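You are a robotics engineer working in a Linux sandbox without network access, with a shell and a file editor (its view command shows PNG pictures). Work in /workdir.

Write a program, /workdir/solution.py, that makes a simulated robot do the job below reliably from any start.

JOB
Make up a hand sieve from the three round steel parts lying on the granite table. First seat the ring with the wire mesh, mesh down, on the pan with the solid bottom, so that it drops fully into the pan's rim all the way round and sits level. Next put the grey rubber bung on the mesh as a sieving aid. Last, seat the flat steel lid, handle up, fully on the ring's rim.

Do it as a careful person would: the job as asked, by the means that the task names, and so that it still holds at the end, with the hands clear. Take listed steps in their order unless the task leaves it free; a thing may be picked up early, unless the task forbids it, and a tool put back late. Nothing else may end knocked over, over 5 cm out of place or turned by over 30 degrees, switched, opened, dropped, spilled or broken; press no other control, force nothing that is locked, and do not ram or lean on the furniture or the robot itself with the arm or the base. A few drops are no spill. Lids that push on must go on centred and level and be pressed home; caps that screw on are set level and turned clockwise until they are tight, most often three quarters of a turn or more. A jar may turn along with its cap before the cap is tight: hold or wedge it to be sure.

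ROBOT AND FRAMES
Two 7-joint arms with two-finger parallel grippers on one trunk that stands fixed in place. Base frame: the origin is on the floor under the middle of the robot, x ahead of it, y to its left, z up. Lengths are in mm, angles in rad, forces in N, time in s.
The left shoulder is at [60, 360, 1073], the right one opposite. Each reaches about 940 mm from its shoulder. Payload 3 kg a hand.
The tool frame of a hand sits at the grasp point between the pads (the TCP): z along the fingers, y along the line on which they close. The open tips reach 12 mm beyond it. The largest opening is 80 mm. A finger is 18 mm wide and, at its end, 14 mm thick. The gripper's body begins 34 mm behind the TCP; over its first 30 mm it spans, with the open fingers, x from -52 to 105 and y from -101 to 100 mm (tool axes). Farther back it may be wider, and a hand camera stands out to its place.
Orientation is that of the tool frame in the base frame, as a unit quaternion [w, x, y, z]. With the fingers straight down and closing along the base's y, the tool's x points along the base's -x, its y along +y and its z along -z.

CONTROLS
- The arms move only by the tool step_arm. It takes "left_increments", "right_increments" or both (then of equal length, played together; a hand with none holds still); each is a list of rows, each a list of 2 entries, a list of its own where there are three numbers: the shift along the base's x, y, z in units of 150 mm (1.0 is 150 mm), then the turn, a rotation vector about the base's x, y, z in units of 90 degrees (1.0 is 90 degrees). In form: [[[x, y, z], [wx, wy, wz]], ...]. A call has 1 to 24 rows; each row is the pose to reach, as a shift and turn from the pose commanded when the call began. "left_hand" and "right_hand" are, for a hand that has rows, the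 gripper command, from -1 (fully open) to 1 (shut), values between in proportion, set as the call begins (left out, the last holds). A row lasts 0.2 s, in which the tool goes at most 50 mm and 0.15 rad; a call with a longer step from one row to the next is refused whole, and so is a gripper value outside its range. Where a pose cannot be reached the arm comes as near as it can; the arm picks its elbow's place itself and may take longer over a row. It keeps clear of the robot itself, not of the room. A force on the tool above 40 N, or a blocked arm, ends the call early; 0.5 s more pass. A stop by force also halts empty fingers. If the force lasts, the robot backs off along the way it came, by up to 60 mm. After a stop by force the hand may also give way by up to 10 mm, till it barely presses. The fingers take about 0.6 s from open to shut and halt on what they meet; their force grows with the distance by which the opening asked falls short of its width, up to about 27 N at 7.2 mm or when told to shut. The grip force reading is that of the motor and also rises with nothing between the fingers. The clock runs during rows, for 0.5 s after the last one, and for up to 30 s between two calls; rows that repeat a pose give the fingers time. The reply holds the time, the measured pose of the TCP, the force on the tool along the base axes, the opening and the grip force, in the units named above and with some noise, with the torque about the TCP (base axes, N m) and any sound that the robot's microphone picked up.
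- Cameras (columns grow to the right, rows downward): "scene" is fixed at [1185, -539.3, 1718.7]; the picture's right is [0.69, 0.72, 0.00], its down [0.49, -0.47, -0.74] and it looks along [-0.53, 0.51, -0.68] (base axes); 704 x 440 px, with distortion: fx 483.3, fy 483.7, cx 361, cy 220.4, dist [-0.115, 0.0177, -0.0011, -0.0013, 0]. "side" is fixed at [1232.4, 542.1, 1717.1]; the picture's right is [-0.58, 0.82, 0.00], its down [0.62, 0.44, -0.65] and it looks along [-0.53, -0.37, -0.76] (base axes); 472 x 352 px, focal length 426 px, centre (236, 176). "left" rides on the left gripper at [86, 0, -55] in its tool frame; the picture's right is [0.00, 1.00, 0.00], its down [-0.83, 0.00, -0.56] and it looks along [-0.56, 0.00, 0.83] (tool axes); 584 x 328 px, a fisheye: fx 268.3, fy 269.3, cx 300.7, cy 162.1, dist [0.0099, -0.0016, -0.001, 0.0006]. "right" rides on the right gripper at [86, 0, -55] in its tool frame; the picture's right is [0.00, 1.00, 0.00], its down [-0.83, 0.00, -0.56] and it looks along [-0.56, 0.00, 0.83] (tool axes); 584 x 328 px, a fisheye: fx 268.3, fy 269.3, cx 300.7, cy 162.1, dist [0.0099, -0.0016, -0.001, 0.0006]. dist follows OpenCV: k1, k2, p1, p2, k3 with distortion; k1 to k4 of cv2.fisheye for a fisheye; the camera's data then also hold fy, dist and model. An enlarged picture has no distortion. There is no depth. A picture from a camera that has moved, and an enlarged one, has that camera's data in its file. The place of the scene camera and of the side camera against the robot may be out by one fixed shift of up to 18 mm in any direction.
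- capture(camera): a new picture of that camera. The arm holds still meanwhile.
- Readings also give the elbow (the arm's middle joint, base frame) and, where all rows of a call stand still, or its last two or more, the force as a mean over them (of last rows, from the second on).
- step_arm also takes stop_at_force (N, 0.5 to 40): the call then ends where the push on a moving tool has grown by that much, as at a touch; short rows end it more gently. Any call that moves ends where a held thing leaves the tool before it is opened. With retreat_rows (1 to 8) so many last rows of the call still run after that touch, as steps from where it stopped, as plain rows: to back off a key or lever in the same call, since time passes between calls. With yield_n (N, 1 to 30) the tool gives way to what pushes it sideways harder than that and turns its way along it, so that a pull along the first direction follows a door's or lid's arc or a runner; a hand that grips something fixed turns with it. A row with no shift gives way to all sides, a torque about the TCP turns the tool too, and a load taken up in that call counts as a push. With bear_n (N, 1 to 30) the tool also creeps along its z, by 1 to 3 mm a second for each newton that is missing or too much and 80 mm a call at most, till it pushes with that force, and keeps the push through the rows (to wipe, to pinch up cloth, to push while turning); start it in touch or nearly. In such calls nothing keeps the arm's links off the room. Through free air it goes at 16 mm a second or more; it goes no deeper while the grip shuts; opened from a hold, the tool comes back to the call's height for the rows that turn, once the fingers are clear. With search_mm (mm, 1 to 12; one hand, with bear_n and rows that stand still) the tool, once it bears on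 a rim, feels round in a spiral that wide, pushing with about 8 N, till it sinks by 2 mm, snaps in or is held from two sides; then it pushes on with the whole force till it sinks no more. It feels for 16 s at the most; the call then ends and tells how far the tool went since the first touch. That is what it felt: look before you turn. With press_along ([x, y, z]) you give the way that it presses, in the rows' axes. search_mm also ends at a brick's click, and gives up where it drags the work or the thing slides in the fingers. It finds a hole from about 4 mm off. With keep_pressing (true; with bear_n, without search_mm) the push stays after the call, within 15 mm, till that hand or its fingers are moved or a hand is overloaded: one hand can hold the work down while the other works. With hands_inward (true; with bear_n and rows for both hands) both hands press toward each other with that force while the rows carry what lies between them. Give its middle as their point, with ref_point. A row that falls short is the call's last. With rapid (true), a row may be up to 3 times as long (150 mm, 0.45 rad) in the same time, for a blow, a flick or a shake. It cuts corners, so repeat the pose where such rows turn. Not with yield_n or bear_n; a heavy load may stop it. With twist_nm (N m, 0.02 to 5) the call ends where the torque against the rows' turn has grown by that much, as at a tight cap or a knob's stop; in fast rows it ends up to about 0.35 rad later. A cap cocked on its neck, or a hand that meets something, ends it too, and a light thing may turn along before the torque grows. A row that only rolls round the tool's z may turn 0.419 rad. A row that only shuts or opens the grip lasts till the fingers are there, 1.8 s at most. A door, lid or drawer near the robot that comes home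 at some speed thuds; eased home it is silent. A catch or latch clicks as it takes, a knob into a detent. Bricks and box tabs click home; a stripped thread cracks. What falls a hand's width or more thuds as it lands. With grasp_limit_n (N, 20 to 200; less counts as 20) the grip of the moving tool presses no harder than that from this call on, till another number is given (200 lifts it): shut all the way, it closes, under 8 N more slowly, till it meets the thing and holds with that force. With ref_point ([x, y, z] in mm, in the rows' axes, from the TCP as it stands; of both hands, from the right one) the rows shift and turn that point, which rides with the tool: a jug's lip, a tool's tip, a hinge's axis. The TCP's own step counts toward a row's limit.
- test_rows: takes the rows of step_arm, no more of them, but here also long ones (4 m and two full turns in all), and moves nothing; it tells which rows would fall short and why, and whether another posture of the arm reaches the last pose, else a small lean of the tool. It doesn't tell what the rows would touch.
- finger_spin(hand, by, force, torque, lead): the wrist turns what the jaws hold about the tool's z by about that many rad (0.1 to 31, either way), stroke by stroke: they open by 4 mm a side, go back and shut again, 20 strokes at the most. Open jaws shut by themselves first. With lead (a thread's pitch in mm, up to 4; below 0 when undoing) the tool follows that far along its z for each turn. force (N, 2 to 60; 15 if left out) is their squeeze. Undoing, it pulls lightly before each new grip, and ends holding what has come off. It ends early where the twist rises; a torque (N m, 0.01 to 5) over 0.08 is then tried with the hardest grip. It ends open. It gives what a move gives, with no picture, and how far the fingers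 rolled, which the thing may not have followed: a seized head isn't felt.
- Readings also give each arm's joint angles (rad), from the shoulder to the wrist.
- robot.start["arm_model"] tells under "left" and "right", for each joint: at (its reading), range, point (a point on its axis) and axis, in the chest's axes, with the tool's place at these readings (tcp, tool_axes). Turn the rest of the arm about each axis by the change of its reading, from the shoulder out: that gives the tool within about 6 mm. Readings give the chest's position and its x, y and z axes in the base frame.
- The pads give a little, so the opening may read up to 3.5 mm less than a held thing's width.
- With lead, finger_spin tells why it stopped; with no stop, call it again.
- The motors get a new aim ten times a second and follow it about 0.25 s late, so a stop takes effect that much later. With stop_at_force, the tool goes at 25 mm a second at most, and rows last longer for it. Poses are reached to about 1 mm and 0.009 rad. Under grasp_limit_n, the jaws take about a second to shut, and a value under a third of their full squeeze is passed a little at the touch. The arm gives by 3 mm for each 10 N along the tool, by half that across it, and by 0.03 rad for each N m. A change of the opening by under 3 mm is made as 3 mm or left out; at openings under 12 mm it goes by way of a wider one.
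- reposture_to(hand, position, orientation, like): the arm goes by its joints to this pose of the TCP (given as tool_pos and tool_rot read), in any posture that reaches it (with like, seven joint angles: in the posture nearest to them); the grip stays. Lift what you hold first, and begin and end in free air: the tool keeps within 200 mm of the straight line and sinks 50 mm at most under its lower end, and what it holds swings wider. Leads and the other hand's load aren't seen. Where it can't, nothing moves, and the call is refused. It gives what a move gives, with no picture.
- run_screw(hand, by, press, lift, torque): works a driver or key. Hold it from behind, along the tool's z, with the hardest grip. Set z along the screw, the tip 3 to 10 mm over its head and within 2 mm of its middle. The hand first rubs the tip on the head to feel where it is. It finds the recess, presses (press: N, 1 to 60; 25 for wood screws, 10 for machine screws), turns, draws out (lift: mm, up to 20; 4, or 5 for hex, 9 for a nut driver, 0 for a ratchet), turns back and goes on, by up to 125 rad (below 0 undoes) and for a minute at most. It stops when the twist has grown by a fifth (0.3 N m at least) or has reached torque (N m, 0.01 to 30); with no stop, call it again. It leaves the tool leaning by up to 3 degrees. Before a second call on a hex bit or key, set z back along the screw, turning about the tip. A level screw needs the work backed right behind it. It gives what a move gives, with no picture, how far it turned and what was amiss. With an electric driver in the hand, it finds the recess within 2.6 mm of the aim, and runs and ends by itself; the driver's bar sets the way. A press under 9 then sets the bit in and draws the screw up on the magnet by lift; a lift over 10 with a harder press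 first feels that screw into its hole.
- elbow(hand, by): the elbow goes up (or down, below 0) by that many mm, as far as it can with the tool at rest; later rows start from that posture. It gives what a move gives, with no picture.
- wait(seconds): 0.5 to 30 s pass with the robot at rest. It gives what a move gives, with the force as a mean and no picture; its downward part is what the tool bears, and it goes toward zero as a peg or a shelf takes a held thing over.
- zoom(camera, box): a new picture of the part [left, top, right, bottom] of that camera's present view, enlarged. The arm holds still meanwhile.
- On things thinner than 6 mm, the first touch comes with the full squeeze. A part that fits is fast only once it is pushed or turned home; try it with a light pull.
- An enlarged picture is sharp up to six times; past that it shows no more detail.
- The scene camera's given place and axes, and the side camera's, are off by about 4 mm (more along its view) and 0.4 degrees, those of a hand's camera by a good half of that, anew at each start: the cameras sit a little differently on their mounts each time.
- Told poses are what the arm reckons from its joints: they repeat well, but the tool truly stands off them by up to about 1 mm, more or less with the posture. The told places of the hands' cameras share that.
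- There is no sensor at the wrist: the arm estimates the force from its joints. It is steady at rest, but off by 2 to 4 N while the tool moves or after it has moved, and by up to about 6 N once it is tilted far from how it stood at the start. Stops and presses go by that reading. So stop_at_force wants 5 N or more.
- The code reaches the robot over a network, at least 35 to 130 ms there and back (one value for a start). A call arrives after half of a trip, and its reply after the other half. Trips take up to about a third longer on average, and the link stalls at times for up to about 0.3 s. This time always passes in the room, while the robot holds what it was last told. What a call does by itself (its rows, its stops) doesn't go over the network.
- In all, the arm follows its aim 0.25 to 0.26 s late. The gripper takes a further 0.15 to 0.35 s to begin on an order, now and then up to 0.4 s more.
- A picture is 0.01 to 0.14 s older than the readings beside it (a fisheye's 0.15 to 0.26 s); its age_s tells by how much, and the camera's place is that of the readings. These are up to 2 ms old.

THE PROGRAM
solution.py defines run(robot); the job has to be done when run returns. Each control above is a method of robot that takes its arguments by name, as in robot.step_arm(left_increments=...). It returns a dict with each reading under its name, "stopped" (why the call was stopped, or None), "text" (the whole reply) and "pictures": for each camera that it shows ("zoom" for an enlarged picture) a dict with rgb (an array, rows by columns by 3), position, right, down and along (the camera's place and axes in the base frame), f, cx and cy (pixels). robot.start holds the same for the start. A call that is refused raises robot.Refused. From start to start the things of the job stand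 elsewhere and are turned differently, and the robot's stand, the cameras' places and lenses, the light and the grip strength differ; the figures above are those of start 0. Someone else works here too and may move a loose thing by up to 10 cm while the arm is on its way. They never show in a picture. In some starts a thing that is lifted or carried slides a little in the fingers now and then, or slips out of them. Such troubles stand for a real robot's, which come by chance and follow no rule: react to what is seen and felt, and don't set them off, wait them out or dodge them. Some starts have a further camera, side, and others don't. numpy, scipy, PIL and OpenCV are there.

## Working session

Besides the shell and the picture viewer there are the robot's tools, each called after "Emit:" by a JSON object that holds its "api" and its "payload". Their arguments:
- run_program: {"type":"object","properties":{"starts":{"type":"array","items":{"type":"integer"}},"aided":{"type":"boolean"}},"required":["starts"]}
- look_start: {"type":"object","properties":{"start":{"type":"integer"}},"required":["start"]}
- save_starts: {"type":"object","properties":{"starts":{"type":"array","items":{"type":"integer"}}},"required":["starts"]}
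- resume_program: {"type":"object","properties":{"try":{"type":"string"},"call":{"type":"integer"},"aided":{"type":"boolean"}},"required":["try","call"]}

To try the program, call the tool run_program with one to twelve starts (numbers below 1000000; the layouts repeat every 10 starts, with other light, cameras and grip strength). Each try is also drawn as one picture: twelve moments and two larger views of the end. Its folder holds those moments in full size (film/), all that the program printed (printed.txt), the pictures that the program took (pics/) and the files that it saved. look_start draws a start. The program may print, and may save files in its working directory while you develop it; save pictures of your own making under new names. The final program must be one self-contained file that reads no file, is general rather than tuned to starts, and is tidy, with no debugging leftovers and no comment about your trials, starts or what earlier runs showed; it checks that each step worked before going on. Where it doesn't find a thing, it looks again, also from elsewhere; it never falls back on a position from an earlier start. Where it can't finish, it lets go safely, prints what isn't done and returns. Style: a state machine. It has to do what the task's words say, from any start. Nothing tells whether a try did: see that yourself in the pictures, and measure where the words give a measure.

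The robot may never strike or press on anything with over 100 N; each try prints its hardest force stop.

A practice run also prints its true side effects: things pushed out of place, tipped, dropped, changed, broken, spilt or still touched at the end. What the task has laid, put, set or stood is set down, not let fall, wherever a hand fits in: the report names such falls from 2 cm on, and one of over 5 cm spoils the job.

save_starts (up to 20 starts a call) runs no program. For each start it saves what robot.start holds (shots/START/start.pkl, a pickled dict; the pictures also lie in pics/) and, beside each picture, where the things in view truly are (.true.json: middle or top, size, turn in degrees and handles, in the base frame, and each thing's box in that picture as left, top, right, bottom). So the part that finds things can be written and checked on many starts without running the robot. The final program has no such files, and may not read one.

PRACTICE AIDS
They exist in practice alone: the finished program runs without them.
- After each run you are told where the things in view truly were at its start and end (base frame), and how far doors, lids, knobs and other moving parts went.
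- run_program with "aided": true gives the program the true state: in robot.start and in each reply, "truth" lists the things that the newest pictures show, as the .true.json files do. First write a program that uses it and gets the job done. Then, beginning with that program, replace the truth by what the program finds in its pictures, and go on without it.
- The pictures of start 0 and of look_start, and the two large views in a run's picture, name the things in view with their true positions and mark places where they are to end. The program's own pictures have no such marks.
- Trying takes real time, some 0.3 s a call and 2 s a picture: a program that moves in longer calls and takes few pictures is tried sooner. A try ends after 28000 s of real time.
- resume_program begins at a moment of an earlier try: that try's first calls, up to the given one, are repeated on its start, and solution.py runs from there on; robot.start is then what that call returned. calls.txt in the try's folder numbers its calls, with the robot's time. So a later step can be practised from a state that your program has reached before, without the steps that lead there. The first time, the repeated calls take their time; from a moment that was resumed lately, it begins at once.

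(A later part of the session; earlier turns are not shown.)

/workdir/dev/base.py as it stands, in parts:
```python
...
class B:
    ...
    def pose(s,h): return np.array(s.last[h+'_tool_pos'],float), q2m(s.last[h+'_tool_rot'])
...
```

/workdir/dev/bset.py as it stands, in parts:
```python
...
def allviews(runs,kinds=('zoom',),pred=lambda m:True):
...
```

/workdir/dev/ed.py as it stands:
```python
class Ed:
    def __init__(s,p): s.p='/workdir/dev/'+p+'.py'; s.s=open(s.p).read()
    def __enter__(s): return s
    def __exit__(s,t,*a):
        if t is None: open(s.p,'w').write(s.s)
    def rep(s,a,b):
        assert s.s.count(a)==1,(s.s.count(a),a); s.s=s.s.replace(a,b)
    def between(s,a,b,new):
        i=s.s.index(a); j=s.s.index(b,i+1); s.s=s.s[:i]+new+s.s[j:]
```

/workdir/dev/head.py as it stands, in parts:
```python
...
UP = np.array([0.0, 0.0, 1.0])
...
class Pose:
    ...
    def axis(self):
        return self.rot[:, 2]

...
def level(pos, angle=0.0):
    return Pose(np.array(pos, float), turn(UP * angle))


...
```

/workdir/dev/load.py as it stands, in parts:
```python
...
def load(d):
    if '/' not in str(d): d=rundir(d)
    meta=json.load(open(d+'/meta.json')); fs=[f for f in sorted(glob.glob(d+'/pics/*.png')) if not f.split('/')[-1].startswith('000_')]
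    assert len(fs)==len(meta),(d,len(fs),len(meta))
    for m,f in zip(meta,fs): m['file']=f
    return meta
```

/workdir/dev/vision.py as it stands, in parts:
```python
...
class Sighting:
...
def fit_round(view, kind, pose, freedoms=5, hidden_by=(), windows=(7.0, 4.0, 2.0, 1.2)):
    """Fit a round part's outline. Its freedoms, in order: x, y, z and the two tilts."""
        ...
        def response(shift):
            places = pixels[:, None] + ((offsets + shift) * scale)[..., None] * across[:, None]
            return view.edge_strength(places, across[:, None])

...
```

View /workdir/v/a.png

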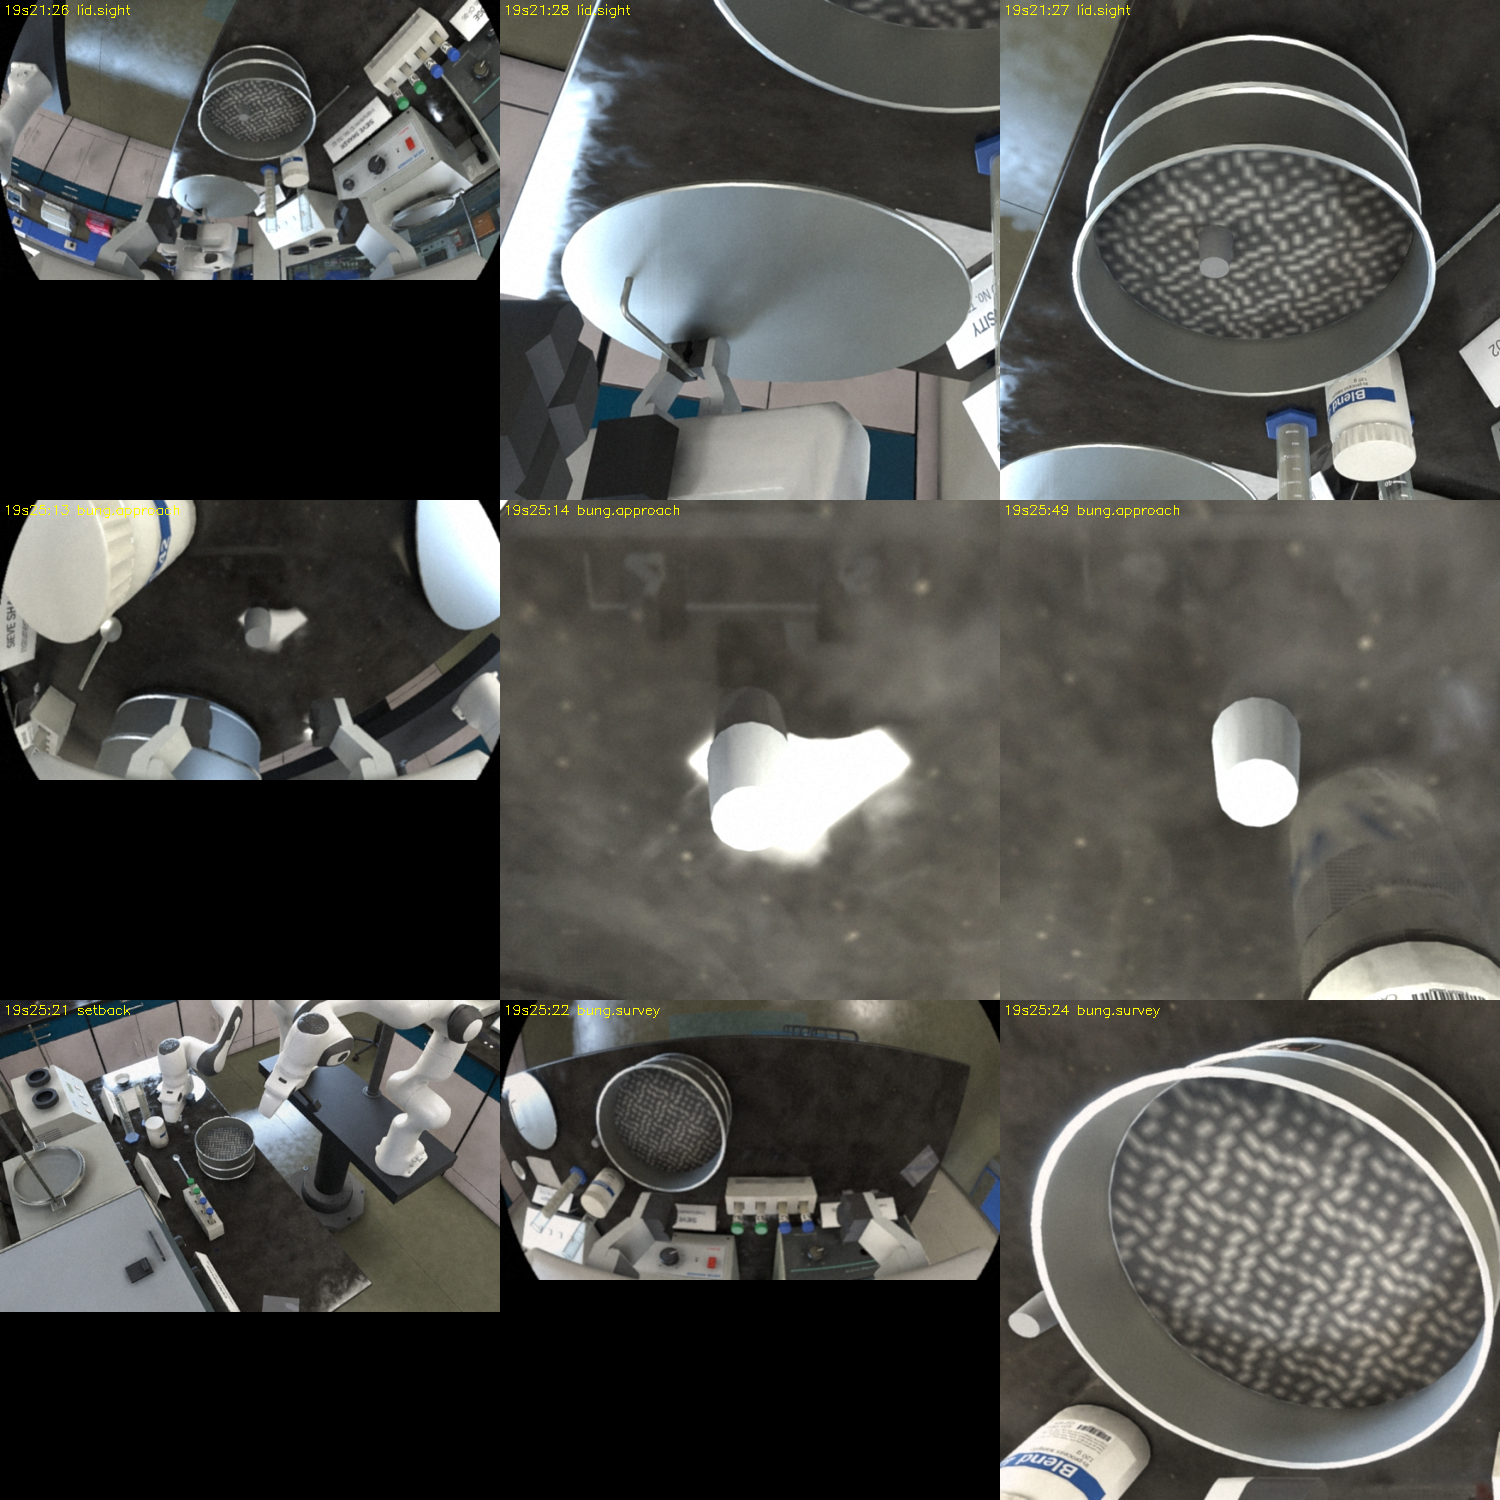

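```bash
cd /workdir && sed -n '/injected drop/,$p' runs/019_start21/log.txt | grep -v "n[0-9]* \[\|mount" | cut -c1-190 | head -12;  sed -n '/injected drop/,$p' runs/019_start28/log.txt | grep "capture right\|scene z\|plan\|SETB" | sed 's/sieve.*bung\[[^]]*\]t0//; s/scene z.*lid(/lid(/' | cut -c1-130 | head -64
```

```text
SETBACK injected drop at 0.82
#200 capture scene pic68 setback sieve[754, 17, 952]t0 bung[733, 7, 947]t0 lid[755, -25, 998]t0 pan[754, 18, 900]t0
== lid.recover
== lid.survey
#204 capture left pic69 lid.survey sieve[754, 17, 952]t0 bung[733, 7, 947]t0 lid[755, -25, 998]t0 pan[754, 18, 900]t0
#205 capture right pic70 lid.survey sieve[754, 17, 952]t0 bung[733, 7, 947]t0 lid[755, -25, 998]t0 pan[754, 18, 900]t0
   scene z870.4 pan(754.3,16.2,930.3|0.0,0.0) bung(736.6,-2.2,946.1|0.0,0.0) ring(754.8,17.1,930.1|1.6,-2.3) lid(753.8,-25.9,986.4|0.0,0.0)
== ring.approach
SETBACK no hand has the reach and the room to take the ring to its place
#206 capture scene pic71 setback sieve[754, 17, 952]t0 bung[733, 7, 947]t0 lid[755, -25, 998]t0 pan[754, 18, 900]t0
== ring.recover
== ring.survey
SETBACK injected drop at 0.58
#79 capture right pic28 lid.survey  lid[714, -153, 943]t39
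   lid(716.2,-150.2,942.2|2.1,-35.5)
#81 capture right pic29 lid.approach  lid[714, -153, 943]t39 pan[720, 20, 900]t0
   lid(716.0,-150.4,941.6|-2.2,-35.8)
   plan right (688.7,-207.4,909.9|2.2,35.8) (739.6,-47.9,999.2|0.0,-0.0) roll-113,-85
#83 capture right pic30 lid.approach  lid[714, -153, 943]t39 pan[720, 20, 900]t0
   lid(715.4,-149.9,941.3|-2.2,-35.8)
   plan right (647.4,-169.1,937.9|2.2,35.8) (702.0,-47.9,999.2|-0.0,-0.0) roll-109,-56
#85 capture right pic31 lid.approach  lid[714, -153, 943]t39 pan[720, 20, 900]t0
   lid(715.6,-150.4,941.3|-2.3,-36.0)
   plan right (682.8,-205.2,910.8|2.3,36.0) (739.6,-47.9,999.2|-0.0,0.0) roll-118,-85
#87 capture right pic32 lid.approach  lid[714, -153, 943]t39 pan[720, 20, 900]t0
   lid(715.6,-150.2,941.7|-2.2,-35.9)
   plan right (647.6,-169.4,938.3|2.2,35.9) (702.0,-47.9,999.2|-0.0,0.0) roll-109,-56
#89 capture right pic33 lid.approach  lid[714, -153, 943]t39 pan[720, 20, 900]t0
   lid(715.4,-150.4,941.3|-2.5,-36.0)
   plan right (682.6,-205.1,910.6|2.5,36.0) (739.6,-47.9,999.2|-0.0,0.0) roll-118,-85
#91 capture right pic34 lid.approach  lid[714, -153, 943]t39 pan[720, 20, 900]t0
   lid(715.6,-149.8,941.6|-2.3,-35.9)
   plan right (647.5,-168.9,938.2|2.3,35.9) (702.0,-47.9,999.2|-0.0,0.0) roll-109,-56
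#93 capture right pic35 lid.approach  lid[714, -153, 943]t39 pan[720, 20, 900]t0
   lid(715.7,-150.3,940.9|-2.4,-35.9)
   plan right (682.9,-205.1,910.5|2.4,35.9) (739.6,-47.9,999.2|-0.0,0.0) roll-118,-85
#95 capture right pic36 lid.approach  lid[714, -153, 943]t39 pan[720, 20, 900]t0
   lid(715.6,-150.1,941.7|-2.3,-36.0)
   plan right (647.5,-169.2,938.2|2.3,36.0) (702.0,-47.9,999.2|-0.0,0.0) roll-109,-56
#97 capture right pic37 lid.approach  lid[714, -153, 943]t39 pan[720, 20, 900]t0
   lid(715.4,-150.3,940.8|-2.5,-35.9)
   plan right (683.7,-205.5,910.0|2.5,35.9) (739.6,-47.9,999.2|-0.0,-0.0) roll-117,-85
#99 capture right pic38 lid.approach  lid[714, -153, 943]t39 pan[720, 20, 900]t0
   lid(715.5,-150.0,942.0|-2.2,-35.8)
   plan right (647.5,-169.2,938.6|2.2,35.8) (702.0,-47.9,999.2|-0.0,-0.0) roll-109,-56
#103 capture right pic40 lid.survey  lid[714, -153, 943]t39
   lid(716.5,-149.4,941.8|1.5,-35.5)
#105 capture right pic41 lid.approach  lid[714, -153, 943]t39 pan[720, 20, 900]t0
   lid(715.8,-150.4,940.9|-2.2,-35.9)
   plan right (683.0,-205.3,910.6|2.2,35.9) (739.6,-47.0,999.2|0.0,-0.0) roll-118,-85
#107 capture right pic42 lid.approach  lid[714, -153, 943]t39 pan[720, 20, 900]t0
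   lid(715.4,-150.2,941.3|-2.2,-36.0)
   plan right (647.4,-169.3,937.8|2.2,36.0) (702.1,-47.0,999.2|-0.0,-0.0) roll-109,-56
#109 capture right pic43 lid.approach  lid[714, -153, 943]t39 pan[720, 20, 900]t0
   lid(715.8,-150.7,941.1|-2.4,-35.9)
   plan right (739.3,-209.9,910.2|2.4,35.9) (720.1,-49.5,999.2|-0.0,0.0) roll-8,-40
#112 capture right pic44 lid.approach  lid[714, -153, 943]t39 pan[720, 20, 900]t0
SETBACK it is no longer where it was seen
#116 capture right pic47 lid.survey  lid[714, -153, 943]t39 pan[720, 20, 900]t0
   lid(715.7,-149.6,939.9|-3.1,-35.5)
#118 capture right pic48 lid.approach  lid[714, -153, 943]t39 pan[720, 20, 900]t0
   lid(716.0,-150.5,940.8|-2.4,-36.0)
   plan right (729.4,-212.5,908.5|-3.9,31.2) (701.5,-48.9,1000.5|-8.3,-2.2) roll-14,-56
#121 capture right pic49 lid.approach  lid[714, -153, 943]t39 pan[720, 20, 900]t0
SETBACK it is no longer where it was seen
#125 capture right pic52 lid.survey  lid[714, -153, 943]t39 pan[720, 20, 900]t0
   lid(716.6,-150.3,938.8|-2.8,-35.2)
#127 capture right pic53 lid.approach  lid[714, -153, 943]t39 pan[720, 20, 900]t0
   lid(715.8,-150.4,941.2|-2.4,-36.0)
   plan right (737.2,-210.0,909.6|2.4,36.0) (720.1,-51.2,999.4|0.0,0.0) roll-9,-40
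#130 capture right pic54 lid.approach  lid[714, -153, 943]t39 pan[720, 20, 900]t0
SETBACK it is no longer where it was seen
#134 capture right pic57 lid.survey  lid[714, -153, 943]t39
   lid(717.6,-148.3,939.9|-2.7,-36.0)
#136 capture right pic58 lid.approach  lid[714, -153, 943]t39 pan[720, 20, 900]t0
   lid(716.0,-150.4,940.8|-2.5,-36.0)
```

```bash
cd /workdir && grep -A16 "injected drop" runs/019_start28/log.txt runs/019_start21/log.txt runs/019_start20/log.txt runs/019_start36/log.txt| grep -o "start.*log\|pic[0-9]* [a-z.]*\|lid\[[^]]*\]t[0-9]*" | tr '\n' ' ' | sed 's/start[0-9]*\/log //g'; for s in 20 36; do sed -n '/injected drop/,/lid.sight/p' runs/019_start$s/log.txt | grep "capture right\|scene z\|plan\|SETB\|stopped" | sed 's/sieve.*bung\[[^]]*\]t0//; s/scene z.*lid(/lid(/' | cut -c1-130; done
```

```text
pic26 setback lid[714, -153, 943]t39 pic27 lid.survey lid[714, -153, 943]t39 pic28 lid.survey lid[714, -153, 943]t39 pic29 lid.approach lid[714, -153, 943]t39 pic68 setback lid[755, -25, 998]t0 pic69 lid.survey lid[755, -25, 998]t0 pic70 lid.survey lid[755, -25, 998]t0 pic71 setback lid[755, -25, 998]t0 pic21 setback lid[746, -93, 934]t33 pic22 lid.survey lid[746, -93, 934]t33 pic23 lid.survey lid[746, -93, 934]t33 pic24 lid.approach lid[746, -93, 934]t33 pic21 setback lid[749, -140, 940]t37 pic22 lid.survey lid[749, -140, 940]t37 pic23 lid.survey lid[749, -140, 940]t37 pic24 lid.approach lid[749, -140, 940]t37 SETBACK injected drop at 0.35
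#66 capture right pic23 lid.survey  lid[746, -93, 934]t33 pan[777, 92, 900]t0
   lid(746.4,-90.5,930.6|-6.6,-30.0)
#68 capture right pic24 lid.approach  lid[746, -93, 934]t33 pan[777, 92, 900]t0
   lid(746.8,-90.1,930.3|-6.0,-30.0)
   plan right (685.5,-64.2,954.2|6.0,22.4) (745.0,31.4,999.2|8.6,-0.0) roll18,105
SETBACK the fingers stand 0.0 mm apart, not on it
#80 capture right pic27 lid.survey  lid[743, -119, 886]t0 pan[777, 92, 900]t0
   lid(742.3,-118.4,882.0|0.0,0.0)
#82 capture right pic28 lid.approach  lid[743, -119, 886]t0 pan[777, 92, 900]t0
   lid(744.3,-121.6,882.1|0.0,0.0)
   plan right (678.4,-99.8,895.3|1.8,-8.4) (742.4,31.2,999.2|8.6,-0.0) roll34,105
#85 t149.8 right n11 [678.2, -100.0, 895.1] [0.048, 0.775, -0.627, 0.058] F[2.0, 0.0, 0.9] w25.8 g0.1 q1.681,-1.161 stopped in row
SETBACK injected drop at 0.40
#68 capture right pic23 lid.survey  lid[749, -140, 940]t37 pan[758, 41, 900]t0
   lid(750.9,-138.7,936.9|-0.2,-33.6)
#70 capture right pic24 lid.approach  lid[749, -140, 940]t37 pan[758, 41, 900]t0
   lid(750.2,-137.6,937.3|0.2,-33.8)
   plan right (714.8,-193.3,911.7|-0.2,33.8) (723.9,-17.4,997.3|-0.0,-0.0) roll-59,-72
#72 t120.0 right n8 [715.3, -193.8, 930.6] [-0.003, 0.001, 0.951, 0.309] F[-0.4, 2.8, -2.5] w26.0 g0.0 q1.74,-0.36 stopped in row 
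SETBACK the hand met something on its way down
#76 capture right pic27 lid.survey  lid[768, -146, 935]t33
   lid(768.0,-145.0,932.8|2.3,-30.4)
#78 capture right pic28 lid.approach  lid[768, -146, 935]t33 pan[758, 41, 900]t0
   lid(768.5,-143.7,931.8|0.2,-30.5)
   plan right (714.6,-187.6,918.5|-0.2,30.5) (722.8,-23.3,997.3|0.0,-0.0) roll-80,-72
#81 t140.1 right n11 [713.9, -188.0, 914.4] [-0.049, 0.165, 0.947, 0.273] F[0.5, 1.7, -0.3] w25.5 g0.0 q1.749,0.017 stopped in row
```

```bash
cd /workdir && sed -n '/== ring.grasp/,/== ring.approach/p' runs/019_start21/log.txt | head -28 | cut -c1-200; grep -h "refit" runs/01[5-9]*/log.txt | python3 -c "
import sys,re
for l in sys.stdin:
    m=re.findall(r'\(([-\d.]+),([-\d.]+),([-\d.]+)\|([-\d.]+),([-\d.]+)\)',l); a,b=[[float(x) for x in k] for k in m]
    if abs(a[2]-b[2])>5 or abs(a[3]-b[3])+abs(a[4]-b[4])>4: print(l.rstrip())"
```

```text
== ring.grasp
#7 t12.4 left n4 [701.3, 473.0, 955.8] [0.0, -0.259, 0.966, 0.002] F[-0.8, -0.2, 0.6] w35.8 g0.1 q1.784,0.319 
#8 t14.6 left n8 [701.0, 473.5, 916.3] [0.0, -0.259, 0.966, 0.002] F[-1.5, -0.9, 1.9] w35.8 g0.0 q1.805,0.314 
#9 t16.2 left n5 [701.3, 473.5, 911.2] [0.0, -0.259, 0.966, 0.002] F[-1.3, -1.3, 2.5] w35.8 g0.0 q1.806,0.314 
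#10 t18.0 left n4 [701.3, 473.4, 911.2] [0.001, -0.258, 0.966, 0.001] F[-1.1, -0.7, 3.3] w3.9 g26.7 q1.808,0.311 
== ring.sight
#11 t20.6 left n10 [701.1, 473.9, 1005.1] [0.0, -0.259, 0.966, 0.001] F[0.1, 1.0, -4.7] w5.9 g27.0 q1.738,0.323 
#12 t24.0 left n14 [708.0, 338.9, 1005.0] [0.0, -0.002, 1.0, 0.0] F[-1.6, 0.2, -3.7] w6.0 g27.0 q1.752,0.04 
#13 capture right pic4 ring.sight sieve[714, 257, 936]t21 bung[784, -171, 883]t0 lid[770, -320, 886]t0 pan[754, 18, 900]t0
#14 zoom right pic5 ring.sight sieve[714, 257, 936]t21 bung[784, -171, 883]t0 lid[770, -320, 886]t0 pan[754, 18, 900]t0
#15 zoom right pic6 ring.sight sieve[714, 257, 936]t21 bung[784, -171, 883]t0 lid[770, -320, 886]t0 pan[754, 18, 900]t0
   refit 1.00 (711.6,247.4,962.8|0.6,-20.5) from (707.9,239.6,1025.3|0.0,0.0)
#16 t27.2 left n9 [708.3, 338.3, 1092.5] [0.0, -0.001, 1.0, 0.001] F[-2.0, 0.8, -3.6] w6.0 g27.1 q1.618,0.04 
#17 t29.8 left n13 [750.5, 130.0, 1091.2] [-0.001, -0.001, 1.0, -0.002] F[-1.9, 0.1, -1.9] w0.0 g20.9 q1.15,0.351 stopped in row 11 (left hand): the held thing left the tool; the commanded pose is now
SETBACK stopped in row 11 (left hand): the held thing left the tool; the commanded pose is now the measured one
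#18 capture scene pic7 setback sieve[760, 40, 960]t6 bung[784, -171, 883]t0 lid[770, -320, 886]t0 pan[754, 18, 900]t0
== ring.recover
#19 t31.7 left n4 [750.3, 129.3, 1091.3] [0.0, -0.001, 1.0, -0.002] F[-1.3, 0.6, -0.4] w36.0 g0.1 q1.15,0.351 
#20 t33.3 left n5 [750.1, 129.9, 1151.0] [0.0, -0.001, 1.0, -0.002] F[0.0, 0.0, 0.2] w36.0 g0.1 q0.939,0.347 
== ring.survey
#21 t37.1 left n16 [599.9, 229.9, 1186.3] [-0.051, 0.001, 0.999, 0.0] F[0.5, -0.1, -1.8] w80.0 g0.1 q1.7,0.227 
#21 t37.1 right n16 [600.2, -229.7, 1186.8] [-0.051, -0.003, 0.999, 0.0] F[-2.3, 1.9, 0.3] w80.0 g0.0 q1.698,0.218 
#22 capture left pic8 ring.survey sieve[758, 36, 959]t13 bung[784, -171, 883]t0 lid[770, -320, 886]t0 pan[754, 18, 900]t0
   mount [ 0.2 -0.7 -6.4] 0.84
#23 capture right pic9 ring.survey sieve[758, 36, 959]t13 bung[784, -171, 883]t0 lid[770, -320, 886]t0 pan[754, 18, 900]t0
   mount [ 0.2  2.8 -1.7] 0.86
#24 zoom left pic10 ring.survey sieve[758, 36, 959]t13 bung[784, -171, 883]t0 lid[770, -320, 886]t0 pan[754, 18, 900]t0
   bung zoom up 0.90[785, -173, 883] 0.17[769, -177, 883]
   refit 0.82 (687.8,309.5,1058.3|-0.1,21.2) from (689.6,297.8,1024.2|0.0,0.0)
   refit 0.53 (703.3,98.5,1072.4|-1.6,34.4) from (723.9,82.6,1059.3|5.4,20.5)
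   refit 0.85 (642.8,182.0,1033.1|-0.3,0.2) from (642.4,178.5,1026.3|0.0,0.0)
   refit 0.88 (695.6,-58.9,969.5|6.8,1.1) from (694.6,-48.0,999.5|0.3,0.0)
   refit 0.90 (792.9,293.1,1032.2|0.2,0.4) from (790.2,289.9,1025.1|0.0,0.0)
   refit 0.81 (736.9,-142.1,1024.6|0.8,6.3) from (738.0,-138.8,1029.0|0.0,-0.0)
   refit 1.00 (711.6,247.4,962.8|0.6,-20.5) from (707.9,239.6,1025.3|0.0,0.0)
   refit 0.69 (763.2,-218.5,1026.1|-3.2,4.0) from (763.4,-215.3,1029.2|-0.0,0.0)
   refit 0.68 (763.7,-217.3,1027.8|-1.8,2.5) from (763.6,-214.1,1029.2|0.0,-0.0)
   refit 0.67 (763.1,-214.5,1027.6|-2.7,3.2) from (763.7,-211.2,1029.2|-0.0,-0.0)
   refit 0.65 (765.0,-215.0,1027.7|-2.0,2.7) from (764.4,-211.4,1029.4|-0.0,-0.0)
   refit 0.73 (752.2,-217.0,1024.7|-4.4,4.8) from (752.4,-213.2,1029.3|0.0,0.0)
   refit 0.89 (780.8,-194.5,1020.0|1.0,1.0) from (768.5,-191.3,1028.3|-0.0,0.0)
```

```bash
cd /workdir/dev && cat > t13.py <<'E'
# lid fits in watcher zooms: support and error
from bset import *
R={}
for d,i,m,v in allviews([int(a) for a in sys.argv[1:]],pred=lambda m:m['tag'].startswith('lid') and ('measure_sag' in m['stack'] or 'measure' in m['stack'])):
    t=m['truth']['sieve lid']
    if t['tilt']>7 or (d.startswith('018_start24') and i<34): continue
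    p=level(np.array(t['centre'])+UP*-4); f=fit_round(v,'lid',p,windows=(9.,6.,4.,2.,1.2))
    R[d,i]=('sag' if 'measure_sag' in m['stack'] else m['tag'][4:],f.support,*(f.pose.pos-p.pos),*np.degrees(f.pose.axis[:2]))
old=pickle.load(open('/tmp/t13.pkl','rb')) if os.path.exists('/tmp/t13.pkl') else None
if old is None: pickle.dump(R,open('/tmp/t13.pkl','wb'))
for tag in 'sag','align','seat','verify':
    ks=[k for k in R if R[k][0]==tag]; a=np.array([R[k][1:] for k in ks]); print(tag,len(a),'support',np.percentile(a[:,0],[0,5,50]).round(2))
    if old:
        b=np.array([old[k][1:] for k in ks]); print('   diff mean',(a-b).mean(0).round(2),'max',abs(a-b).max(0).round(2))
E
rm -f /tmp/t13.pkl; python3 t13.py 15 16 18 19
python3 - <<'E'
from ed import Ed
with Ed('vision') as e:
    e.between("        match = np.maximum(-response(half), 0.0)","        best = np.argmax(match *",
'''        # A bead is a bright line; the lid is a bright face, though at times before a brighter ground.
        outer = response(half)
        other = 0.6 * outer if kind == "lid" else 0.7 * response(-half)
        match = np.maximum(-outer, 0.0) + np.maximum(other, 0.0)
''')
E
python3 t13.py 15 16 18 19
```

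```text
sag 33 support [0.64 0.67 0.85]
align 50 support [0.8  0.83 0.97]
seat 22 support [0.92 0.96 1.  ]
verify 22 support [0.94 0.94 0.99]
sag 33 support [0.9  0.92 0.97]
   diff mean [ 0.12  0.11 -0.45 -0.2   0.01  0.05] max [0.31 3.14 7.46 3.62 0.08 0.55]
align 50 support [0.85 0.91 0.98]
   diff mean [ 0.02  0.   -0.01 -0.01 -0.    0.01] max [0.11 0.03 0.13 0.12 0.05 0.05]
seat 22 support [0.96 0.98 1.  ]
   diff mean [ 0.01 -0.    0.   -0.    0.   -0.  ] max [0.07 0.01 0.01 0.01 0.01 0.01]
verify 22 support [0.98 0.98 0.99]
   diff mean [ 0.01 -0.    0.   -0.    0.   -0.  ] max [0.06 0.01 0.01 0.02 0.01 0.  ]
```

```bash
cd /workdir/dev; wc -l head.py vision.py motion.py scene.py plan.py job.py; cat build.sh; cat job.py
```

```text
  199 head.py
  356 vision.py
  157 motion.py
  129 scene.py
  187 plan.py
  387 job.py
 1415 total
#!/bin/sh
cd /workdir/dev
python3 - "$1" <<'P'
import sys
src='\n\n\n'.join(open(f+'.py').read().strip('\n') for f in ('head','vision','motion','scene','plan','job'))+'\n'
open('final.py','w').write(src)
if sys.argv[1]=='dev': src+=open('spy.py').read()+open('devtail.py').read()
open('../solution.py','w').write(src); compile(src,'s','exec'); print(len(src.split('\n')),'lines')
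P

# ----------------------------------------------------------------------------------- the job

STEPS = {"ring": "seat the mesh ring on the pan", "bung": "put the bung on the mesh",
         "lid": "seat the lid on the ring"}
HELD_WIDTH = {"ring": (2.0, 8.0), "bung": (12.0, 28.0), "lid": (1.5, 7.0)}
WIDE_OPEN = 80.0
TRAVEL_HEIGHT = 250.0
MAX_SETBACKS = 10
MAX_VISITS = 10

# Where the left camera looks over the table from: x, y, yaw and pitch. The right one mirrors it.
SURVEY_POSTS = ((520.0, 230.0, 0.0, 0.49), (600.0, 420.0, -0.4, 0.35),
                (680.0, 190.0, 0.0, 0.15), (450.0, 330.0, 0.2, 0.5))


class State(Enum):
    """The states of the job, each named after the method of Job that carries it out."""
    SURVEY = "survey"
    APPROACH = "approach"
    GRASP = "grasp"
    SIGHT = "sight"
    ALIGN = "align"
    SEAT = "seat"
    PLACE = "place"
    RELEASE = "release"
    VERIFY = "verify"
    RECOVER = "recover"
    END = "end"


def survey_post(hand, x, y, yaw, pitch):
    return camera_post(np.array([x, SIDE[hand] * y, 1250.0]), SIDE[hand] * yaw, pitch)


class Job:
    """The state machine. Each state's method does its work and returns the next state."""

    def __init__(self, robot):
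        self.arms, self.scene = Arms(robot), Scene()
        self.todo = list(STEPS)
        self.setbacks, self.visits, self.failed = 0, [], []
        self.plan = None
        self.load = None         # the held part's pose in the tool frame
        self.watch_view = None   # the other hand's plain view from its watch post
        self.base_seen = None    # the base's pose as measured from there, by its rim
        self.foot_seen = None    # the pan's pose as measured from there, by its foot

    @property
    def kind(self):
        return self.todo[0]

    @property
    def base(self):
        return self.scene.parts[BASE[self.kind]]

    def run(self):
        state = State.SURVEY
        while state is not State.END:
            self.visits.append(state)
            try:
                if self.visits.count(state) > MAX_VISITS:
                    raise Setback("repeated corrections did not settle it")
                state = getattr(self, state.value)()
            except Setback as setback:
                print(f"Setback with the {self.kind} ({state.value}): {setback}")
                state = State.RECOVER
        print("Not done: " + "; ".join(STEPS[kind] for kind in self.todo) if self.todo
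              else "The hand sieve is made up.")

    # ---- states

    def survey(self):
        """Look over the table, from further posts if need be, for the part at hand and its base."""
        scene = self.scene
        for index in range(len(SURVEY_POSTS)):
            post = SURVEY_POSTS[(index + self.setbacks // 2) % len(SURVEY_POSTS)]
            self.travel({hand: survey_post(hand, *post) for hand in HANDS}, dict.fromkeys(HANDS, WIDE_OPEN))
            views = {hand: self.arms.look(hand, calibrate=True) for hand in HANDS}
            for kind in sorted(("ring", "pan", "lid"), key=lambda kind: kind != self.kind):
                scene.find_round(kind, views.values(), fallen=kind == self.kind and self.setbacks > 0)
            if "pan" not in scene.parts or "ring" not in scene.parts:
                continue
            if scene.stacked and not scene.is_seated("ring"):
                scene.stacked = False
                self.todo.insert(0, "ring")
            if self.kind == "bung" and self.bung_on_mesh(views):
                self.todo.remove("bung")
            if "bung" in self.todo:
                self.find_bung(views, scene.parts["pan"].pos, 600.0)
            for view in views.values():
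                scene.map_clutter(view)
            if self.kind in scene.parts:
                return State.APPROACH
        raise Setback("it is nowhere to be seen, or its base isn't")

    def approach(self):
        """Hover over the part and look at it closely. If that changes the plan, hover anew."""
        if self.kind not in self.scene.parts:
            return State.SURVEY
        planner = Planner(self.scene, self.kind, self.failed)
        rough = planner.best_plan(self.arms.aim)
        hand, watcher = rough.hand, OTHER[rough.hand]
        post = (watch_post(watcher, self.base) if crowding(hand, rough.pick, self.base) < 40.0
                else survey_post(watcher, *SURVEY_POSTS[-1]).shifted((-50.0, SIDE[watcher] * 120.0, 0.0)))
        hover = rough.pick.shifted(UP * LOOK_RISE[self.kind])
        self.travel({hand: hover, watcher: post}, {hand: OPENING[self.kind], watcher: WIDE_OPEN})
        view = self.arms.look(hand)
        if not (self.find_bung({hand: view}, self.scene.parts["bung"].pos, 130.0) if self.kind == "bung"
                else self.scene.find_round(self.kind, [view])):
            raise Setback("it is no longer where it was seen")
        self.scene.map_clutter(view)
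        self.plan = planner.best_plan(self.arms.aim)
        settled = (self.plan.hand == hand and flat_distance(self.plan.pick.pos, hover.pos) < 45.0
                   and angle_between(self.plan.pick, hover) < 0.45)
        return State.GRASP if settled else State.APPROACH

    def grasp(self):
        """Feel down to the part and shut the fingers on it."""
        arms, kind, hand, pick = self.arms, self.kind, self.plan.hand, self.plan.pick
        arms.move(hand, pick.at_height(arms.aim[hand].pos[2] - 20.0), pick.shifted(UP * 45.0), step=25.0)
        if arms.feel(hand, pick.shifted(UP * 6.0), 5.0, 10.0):
            raise Setback("the hand met something on its way down")
        arms.feel(hand, pick.shifted(-UP * (7.0 if kind == "lid" else 0.0)), 1.2, 6.0)
        if kind == "lid":
            # Just off the lid's face, the pads take the handle as deep as they can without rubbing.
            arms.play({hand: [arms.aim[hand].shifted(UP * 1.2)]})
        arms.set_fingers(hand, 0.0)
        self.load = self.plan.grip.inverse()
        self.check_hold()
        return State.SIGHT

    def sight(self):
        """Hold the part beside its base while the other hand measures both, then bring it over."""
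        arms, scene, kind, hand = self.arms, self.scene, self.kind, self.plan.hand
        planner, watcher, expected = Planner(scene, kind, self.failed), OTHER[hand], self.base
        self.carry(planner.sighting_pose(self.plan))
        self.travel({watcher: watch_post(watcher, expected)})
        scene.parts[kind] = self.held()
        self.watch_view = arms.look(watcher)
        if not scene.find_round(BASE[kind], [self.watch_view]):
            raise Setback(f"the {BASE[kind]} is no longer where it was seen")
        drop = planner.best_drop(hand, self.plan.grip, arms.aim[hand])
        if drop is None:
            raise Setback(f"the {BASE[kind]} is out of reach with this grip")
        self.plan = Plan(hand, self.plan.grip, self.plan.pick, drop[1])
        if flat_distance(self.base.pos, expected.pos) > 25.0:
            return State.SIGHT
        if kind != "bung":
            self.measure_base()
            self.measure_sag()
        self.carry(self.plan.drop.shifted(UP * CARRY_RISE[kind]))
        return State.PLACE if kind == "bung" else State.ALIGN

    def align(self):
        """Measure the held part against the rim below, and correct the hand's pose for it."""
        arms, kind, hand = self.arms, self.kind, self.plan.hand
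        part = self.measure(self.held())
        self.load = arms.aim[hand].inverse() @ part
        if self.base_seen is None:
            return State.SIGHT
        if angle_between(self.seat_pose(0.0), self.plan.drop) > 0.4:
            raise Setback("it hangs askew in the fingers")
        offset, gap = seat_error(kind, part, self.base_seen)
        tilt = (self.base_seen.inverse() @ part).tilt
        if offset < 1.5 and tilt < 0.015 and gap < SKIRT_DEPTH + 10.0:
            return State.SEAT
        rise = SKIRT_DEPTH + 5.0 if offset < 10.0 and tilt < 0.04 else CARRY_RISE[kind]
        arms.move(hand, self.seat_pose(rise), step=12.0, pivot=self.load.pos)
        self.check_hold()
        return State.ALIGN

    def seat(self):
        """Lower the part until it bears. If it then rides on the rim, lift it off for another go."""
        arms, hand = self.arms, self.plan.hand
        arms.move(hand, self.seat_pose(SKIRT_DEPTH + 3.0))
        arms.feel(hand, self.seat_pose(-5.0), 1.5, 7.0)
        part = self.measure(self.held())
        self.load = arms.aim[hand].inverse() @ part
        if self.base_seen is not None and self.sits(part, 5.0):
            return State.RELEASE
        self.check_hold()
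        arms.move(hand, arms.aim[hand].shifted(UP * (SKIRT_DEPTH + 10.0)), step=10.0)
        return State.ALIGN

    def place(self):
        """Lower the bung until it stands on the mesh."""
        arms, hand, drop = self.arms, self.plan.hand, self.plan.drop
        arms.move(hand, drop.shifted(UP * 30.0), step=15.0)
        touched = (arms.feel(hand, drop.shifted(UP * 6.0), 4.0, 8.0)
                   or arms.feel(hand, drop.shifted(-UP * 8.0), 1.5, 6.0))
        if arms.aim[hand].pos[2] > drop.pos[2] + 15.0:
            raise Setback("the hand met something on its way down")
        self.check_hold()
        if not touched:
            foot = fit_round(self.watch(), "foot", self.scene.parts["pan"], 2)
            if foot.support < MIN_FOOT_SUPPORT:
                raise Setback("the mesh is no longer under it")
        return State.RELEASE

    def release(self):
        hand = self.plan.hand
        self.scene.parts[self.kind] = self.held()
        self.let_go()
        self.travel({hand: watch_post(hand, self.base)})
        return State.VERIFY

    def verify(self):
        """With the hands clear, see that the part lies as it should."""
        scene, kind = self.scene, self.kind
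        if kind == "bung":
            if not self.bung_on_mesh({hand: self.arms.look(hand) for hand in HANDS}):
                raise Setback("it does not show on the mesh")
        else:
            part = self.measure(scene.parts[kind])
            if self.base_seen is None or not self.sits(part, 3.5):
                raise Setback("it does not sit fully in the rim")
            scene.stacked = True
            scene.record(kind, part)
        self.todo.pop(0)
        self.visits, self.failed, self.plan = [], [], None
        return State.APPROACH if self.todo else State.END

    def recover(self):
        """Set down what is still held, get the hands clear, and start over unless it is hopeless."""
        self.setbacks += 1
        self.visits = []
        if self.plan:
            self.failed.append(self.arms.aim[self.plan.hand])
        for action in self.carry_back, self.set_down, self.let_go:
            try:
                if self.load is not None:
                    action()
            except Setback as setback:
                print(f"While letting go of the {self.kind}: {setback}")
        self.scene.parts.pop(self.kind, None)
        self.plan = self.load = None
        if self.setbacks < MAX_SETBACKS:
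            return State.SURVEY
        for hand in HANDS:
            self.arms.play({hand: self.way_to(hand, survey_post(hand, *SURVEY_POSTS[0]))})
        return State.END

    # ---- helpers

    def way_to(self, hand, goal):
        """An empty hand's route: up, across above everything on the table, and down."""
        start, height = self.arms.aim[hand], self.scene.table_z + TRAVEL_HEIGHT
        goals = [pose.at_height(height) for pose in (start, goal) if pose.pos[2] < height]
        return self.arms.route(hand, goals + [goal])

    def travel(self, goals, openings=None):
        routes = {hand: self.way_to(hand, goal) for hand, goal in goals.items()
                  if openings or np.linalg.norm(goal.pos - self.arms.aim[hand].pos) > 20.0}
        if routes:
            self.arms.follow(routes, openings)

    def find_bung(self, views, middle, radius):
        """Search the views for the bung: where it was last, then standing, then lying anywhere."""
        scene = self.scene
        if "bung" in scene.parts and any(self.confirm_bung(hand, view, scene.parts["bung"].pos)
                                         for hand, view in views.items()):
            return True
        places = scene.bung_places(middle, radius, 3.0)
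        for lying in False, True:
            found = [(sighting, hand) for hand, view in views.items()
                     for sighting in bung_candidates(view, places, lying, scene.without("bung"))]
            for sighting, hand in sorted(found, key=lambda item: -item[0].support)[:3]:
                if self.confirm_bung(hand, views[hand], sighting.pose.pos):
                    return True
        return False

    def confirm_bung(self, hand, view, place):
        """Whether an enlarged view shows the bung near this place."""
        scene = self.scene
        if not view.sees(place[None], scene.without("bung"))[0]:
            return False
        close, nearby = self.arms.enlarge(hand, view, place, 50.0, 20.0), scene.bung_places(place, 16.0, 1.0)
        fits = [fit for lying in (False, True)
                for fit in bung_candidates(close, nearby, lying, scene.without("bung"), count=2)]
        best = max(fits, key=lambda fit: fit.support - 0.05 * fit.pose.tilt, default=None)
        if best is None or best.support < MIN_BUNG_SUPPORT:
            return False
        scene.parts["bung"] = best.pose
        return True

    def bung_on_mesh(self, views):
        ring = self.scene.parts["ring"]
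        for hand, view in views.items():
            patch = patch_on_mesh(self.arms.enlarge(hand, view, ring.pos - UP * 25.0, RADIUS["ring"], 25.0), ring)
            if patch.support >= MIN_PATCH_SUPPORT:
                self.scene.parts["bung"] = patch.pose
                return True
        return False

    def carry(self, goal):
        """Take the part to this tool pose, raised by as much as the part has sagged in the fingers."""
        hand, planner = self.plan.hand, Planner(self.scene, self.kind, [])
        sag = lowest(self.kind, goal @ self.plan.grip.inverse()) - lowest(self.kind, goal @ self.load)
        goal = goal.shifted(UP * max(0.0, sag - 8.0))
        rise = lowest(self.kind, goal @ self.load) - lowest(self.kind, self.held())
        if rise > 8.0:
            self.arms.move(hand, self.arms.aim[hand].shifted(UP * rise), step=18.0)
            self.check_hold()
        self.arms.follow({hand: planner.carrying_route(self.arms, self.plan, goal)})
        self.check_hold()

    def held(self):
        return self.arms.aim[self.plan.hand] @ self.load

    def holds(self):
        narrowest, widest = HELD_WIDTH[self.kind]
        return narrowest <= self.arms.opening(self.plan.hand) <= widest

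    def check_hold(self):
        if not self.holds():
            raise Setback(f"the fingers stand {self.arms.opening(self.plan.hand):.1f} mm apart, not on it")

    def watch(self):
        """The other hand's enlarged view of the base and the space above it."""
        middle = self.base.pos + UP * (HEIGHT[self.kind] - 25.0) / 2
        return self.arms.enlarge(OTHER[self.plan.hand], self.watch_view, middle, 120.0,
                                 (HEIGHT[self.kind] + 105.0) / 2)

    def measure_base(self):
        """Measure the base's rim, and the pan's foot, which stays in sight under the part."""
        view, hidden_by = self.watch(), [(self.kind, self.held())]
        rim = fit_round(view, "rim", self.base, 5, hidden_by)
        if rim.support < MIN_SUPPORT or rim.pose.tilt > 0.03:
            raise Setback(f"the {BASE[self.kind]}'s rim does not show whole and level")
        pan = rim.pose.shifted(self.scene.parts["pan"].pos - self.base.pos)
        self.base_seen, self.foot_seen = rim.pose, fit_round(view, "foot", pan, 2, hidden_by).pose

    def measure_sag(self):
        """See how the part hangs in the fingers while it is still beside its base."""
        hand, part = self.plan.hand, self.held()
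        view = self.arms.enlarge(OTHER[hand], self.watch_view, part.pos - UP * 20.0, 120.0, 45.0)
        self.load = self.arms.aim[hand].inverse() @ self.locate(view, part)

    def locate(self, view, expected):
        fit = refit_held(view, self.kind, expected, self.plan.grip.pos)
        if fit.support < MIN_HELD_SUPPORT:
            raise Setback("it does not show where it should be")
        return fit.pose

    def measure(self, expected):
        """The part's pose as seen from the watch post. Also keeps track of the base, or loses it."""
        view = self.watch()
        part = self.locate(view, expected)
        foot = fit_round(view, "foot", self.foot_seen, 2, [(self.kind, part)])
        if foot.support < MIN_FOOT_SUPPORT:
            self.base_seen = None
        elif self.base_seen and flat_distance(foot.pose.pos, self.foot_seen.pos) > 0.6:
            self.base_seen = self.base_seen.shifted(foot.pose.pos - self.foot_seen.pos)
            self.foot_seen = foot.pose
        return part

    def sits(self, part, allowed_gap):
        offset, gap = seat_error(self.kind, part, self.base_seen)
        return offset < 5.0 and gap < allowed_gap

    def seat_pose(self, rise):
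        """The tool's pose that holds the part level and centred, this far above its seat."""
        part, base = self.held(), self.base_seen
        rot = tipping(base.axis) @ tipping(part.axis).T @ part.rot
        return Pose(base.to_base(UP * (seat_rise(self.kind) + rise)), rot) @ self.load.inverse()

    def carry_back(self):
        """Bring a part that is still held back over the place that it was taken from."""
        arms, hand, pick = self.arms, self.plan.hand, self.plan.pick
        if self.holds() and arms.aim[hand].pos[2] > pick.pos[2] + 5.0:
            self.carry(pick.at_height(max(self.plan.drop.pos[2], pick.pos[2]) + CARRY_RISE[self.kind]))

    def set_down(self):
        hand = self.plan.hand
        if self.holds():
            self.arms.feel(hand, self.arms.aim[hand].at_height(self.plan.pick.pos[2] - 5.0), 4.0, 7.0)

    def let_go(self):
        hand = self.plan.hand
        self.arms.set_fingers(hand, OPENING[self.kind])
        self.load = None
        self.arms.move(hand, self.arms.aim[hand].shifted(UP * 60.0), step=15.0)


def run(robot):
    Job(robot).run()
```

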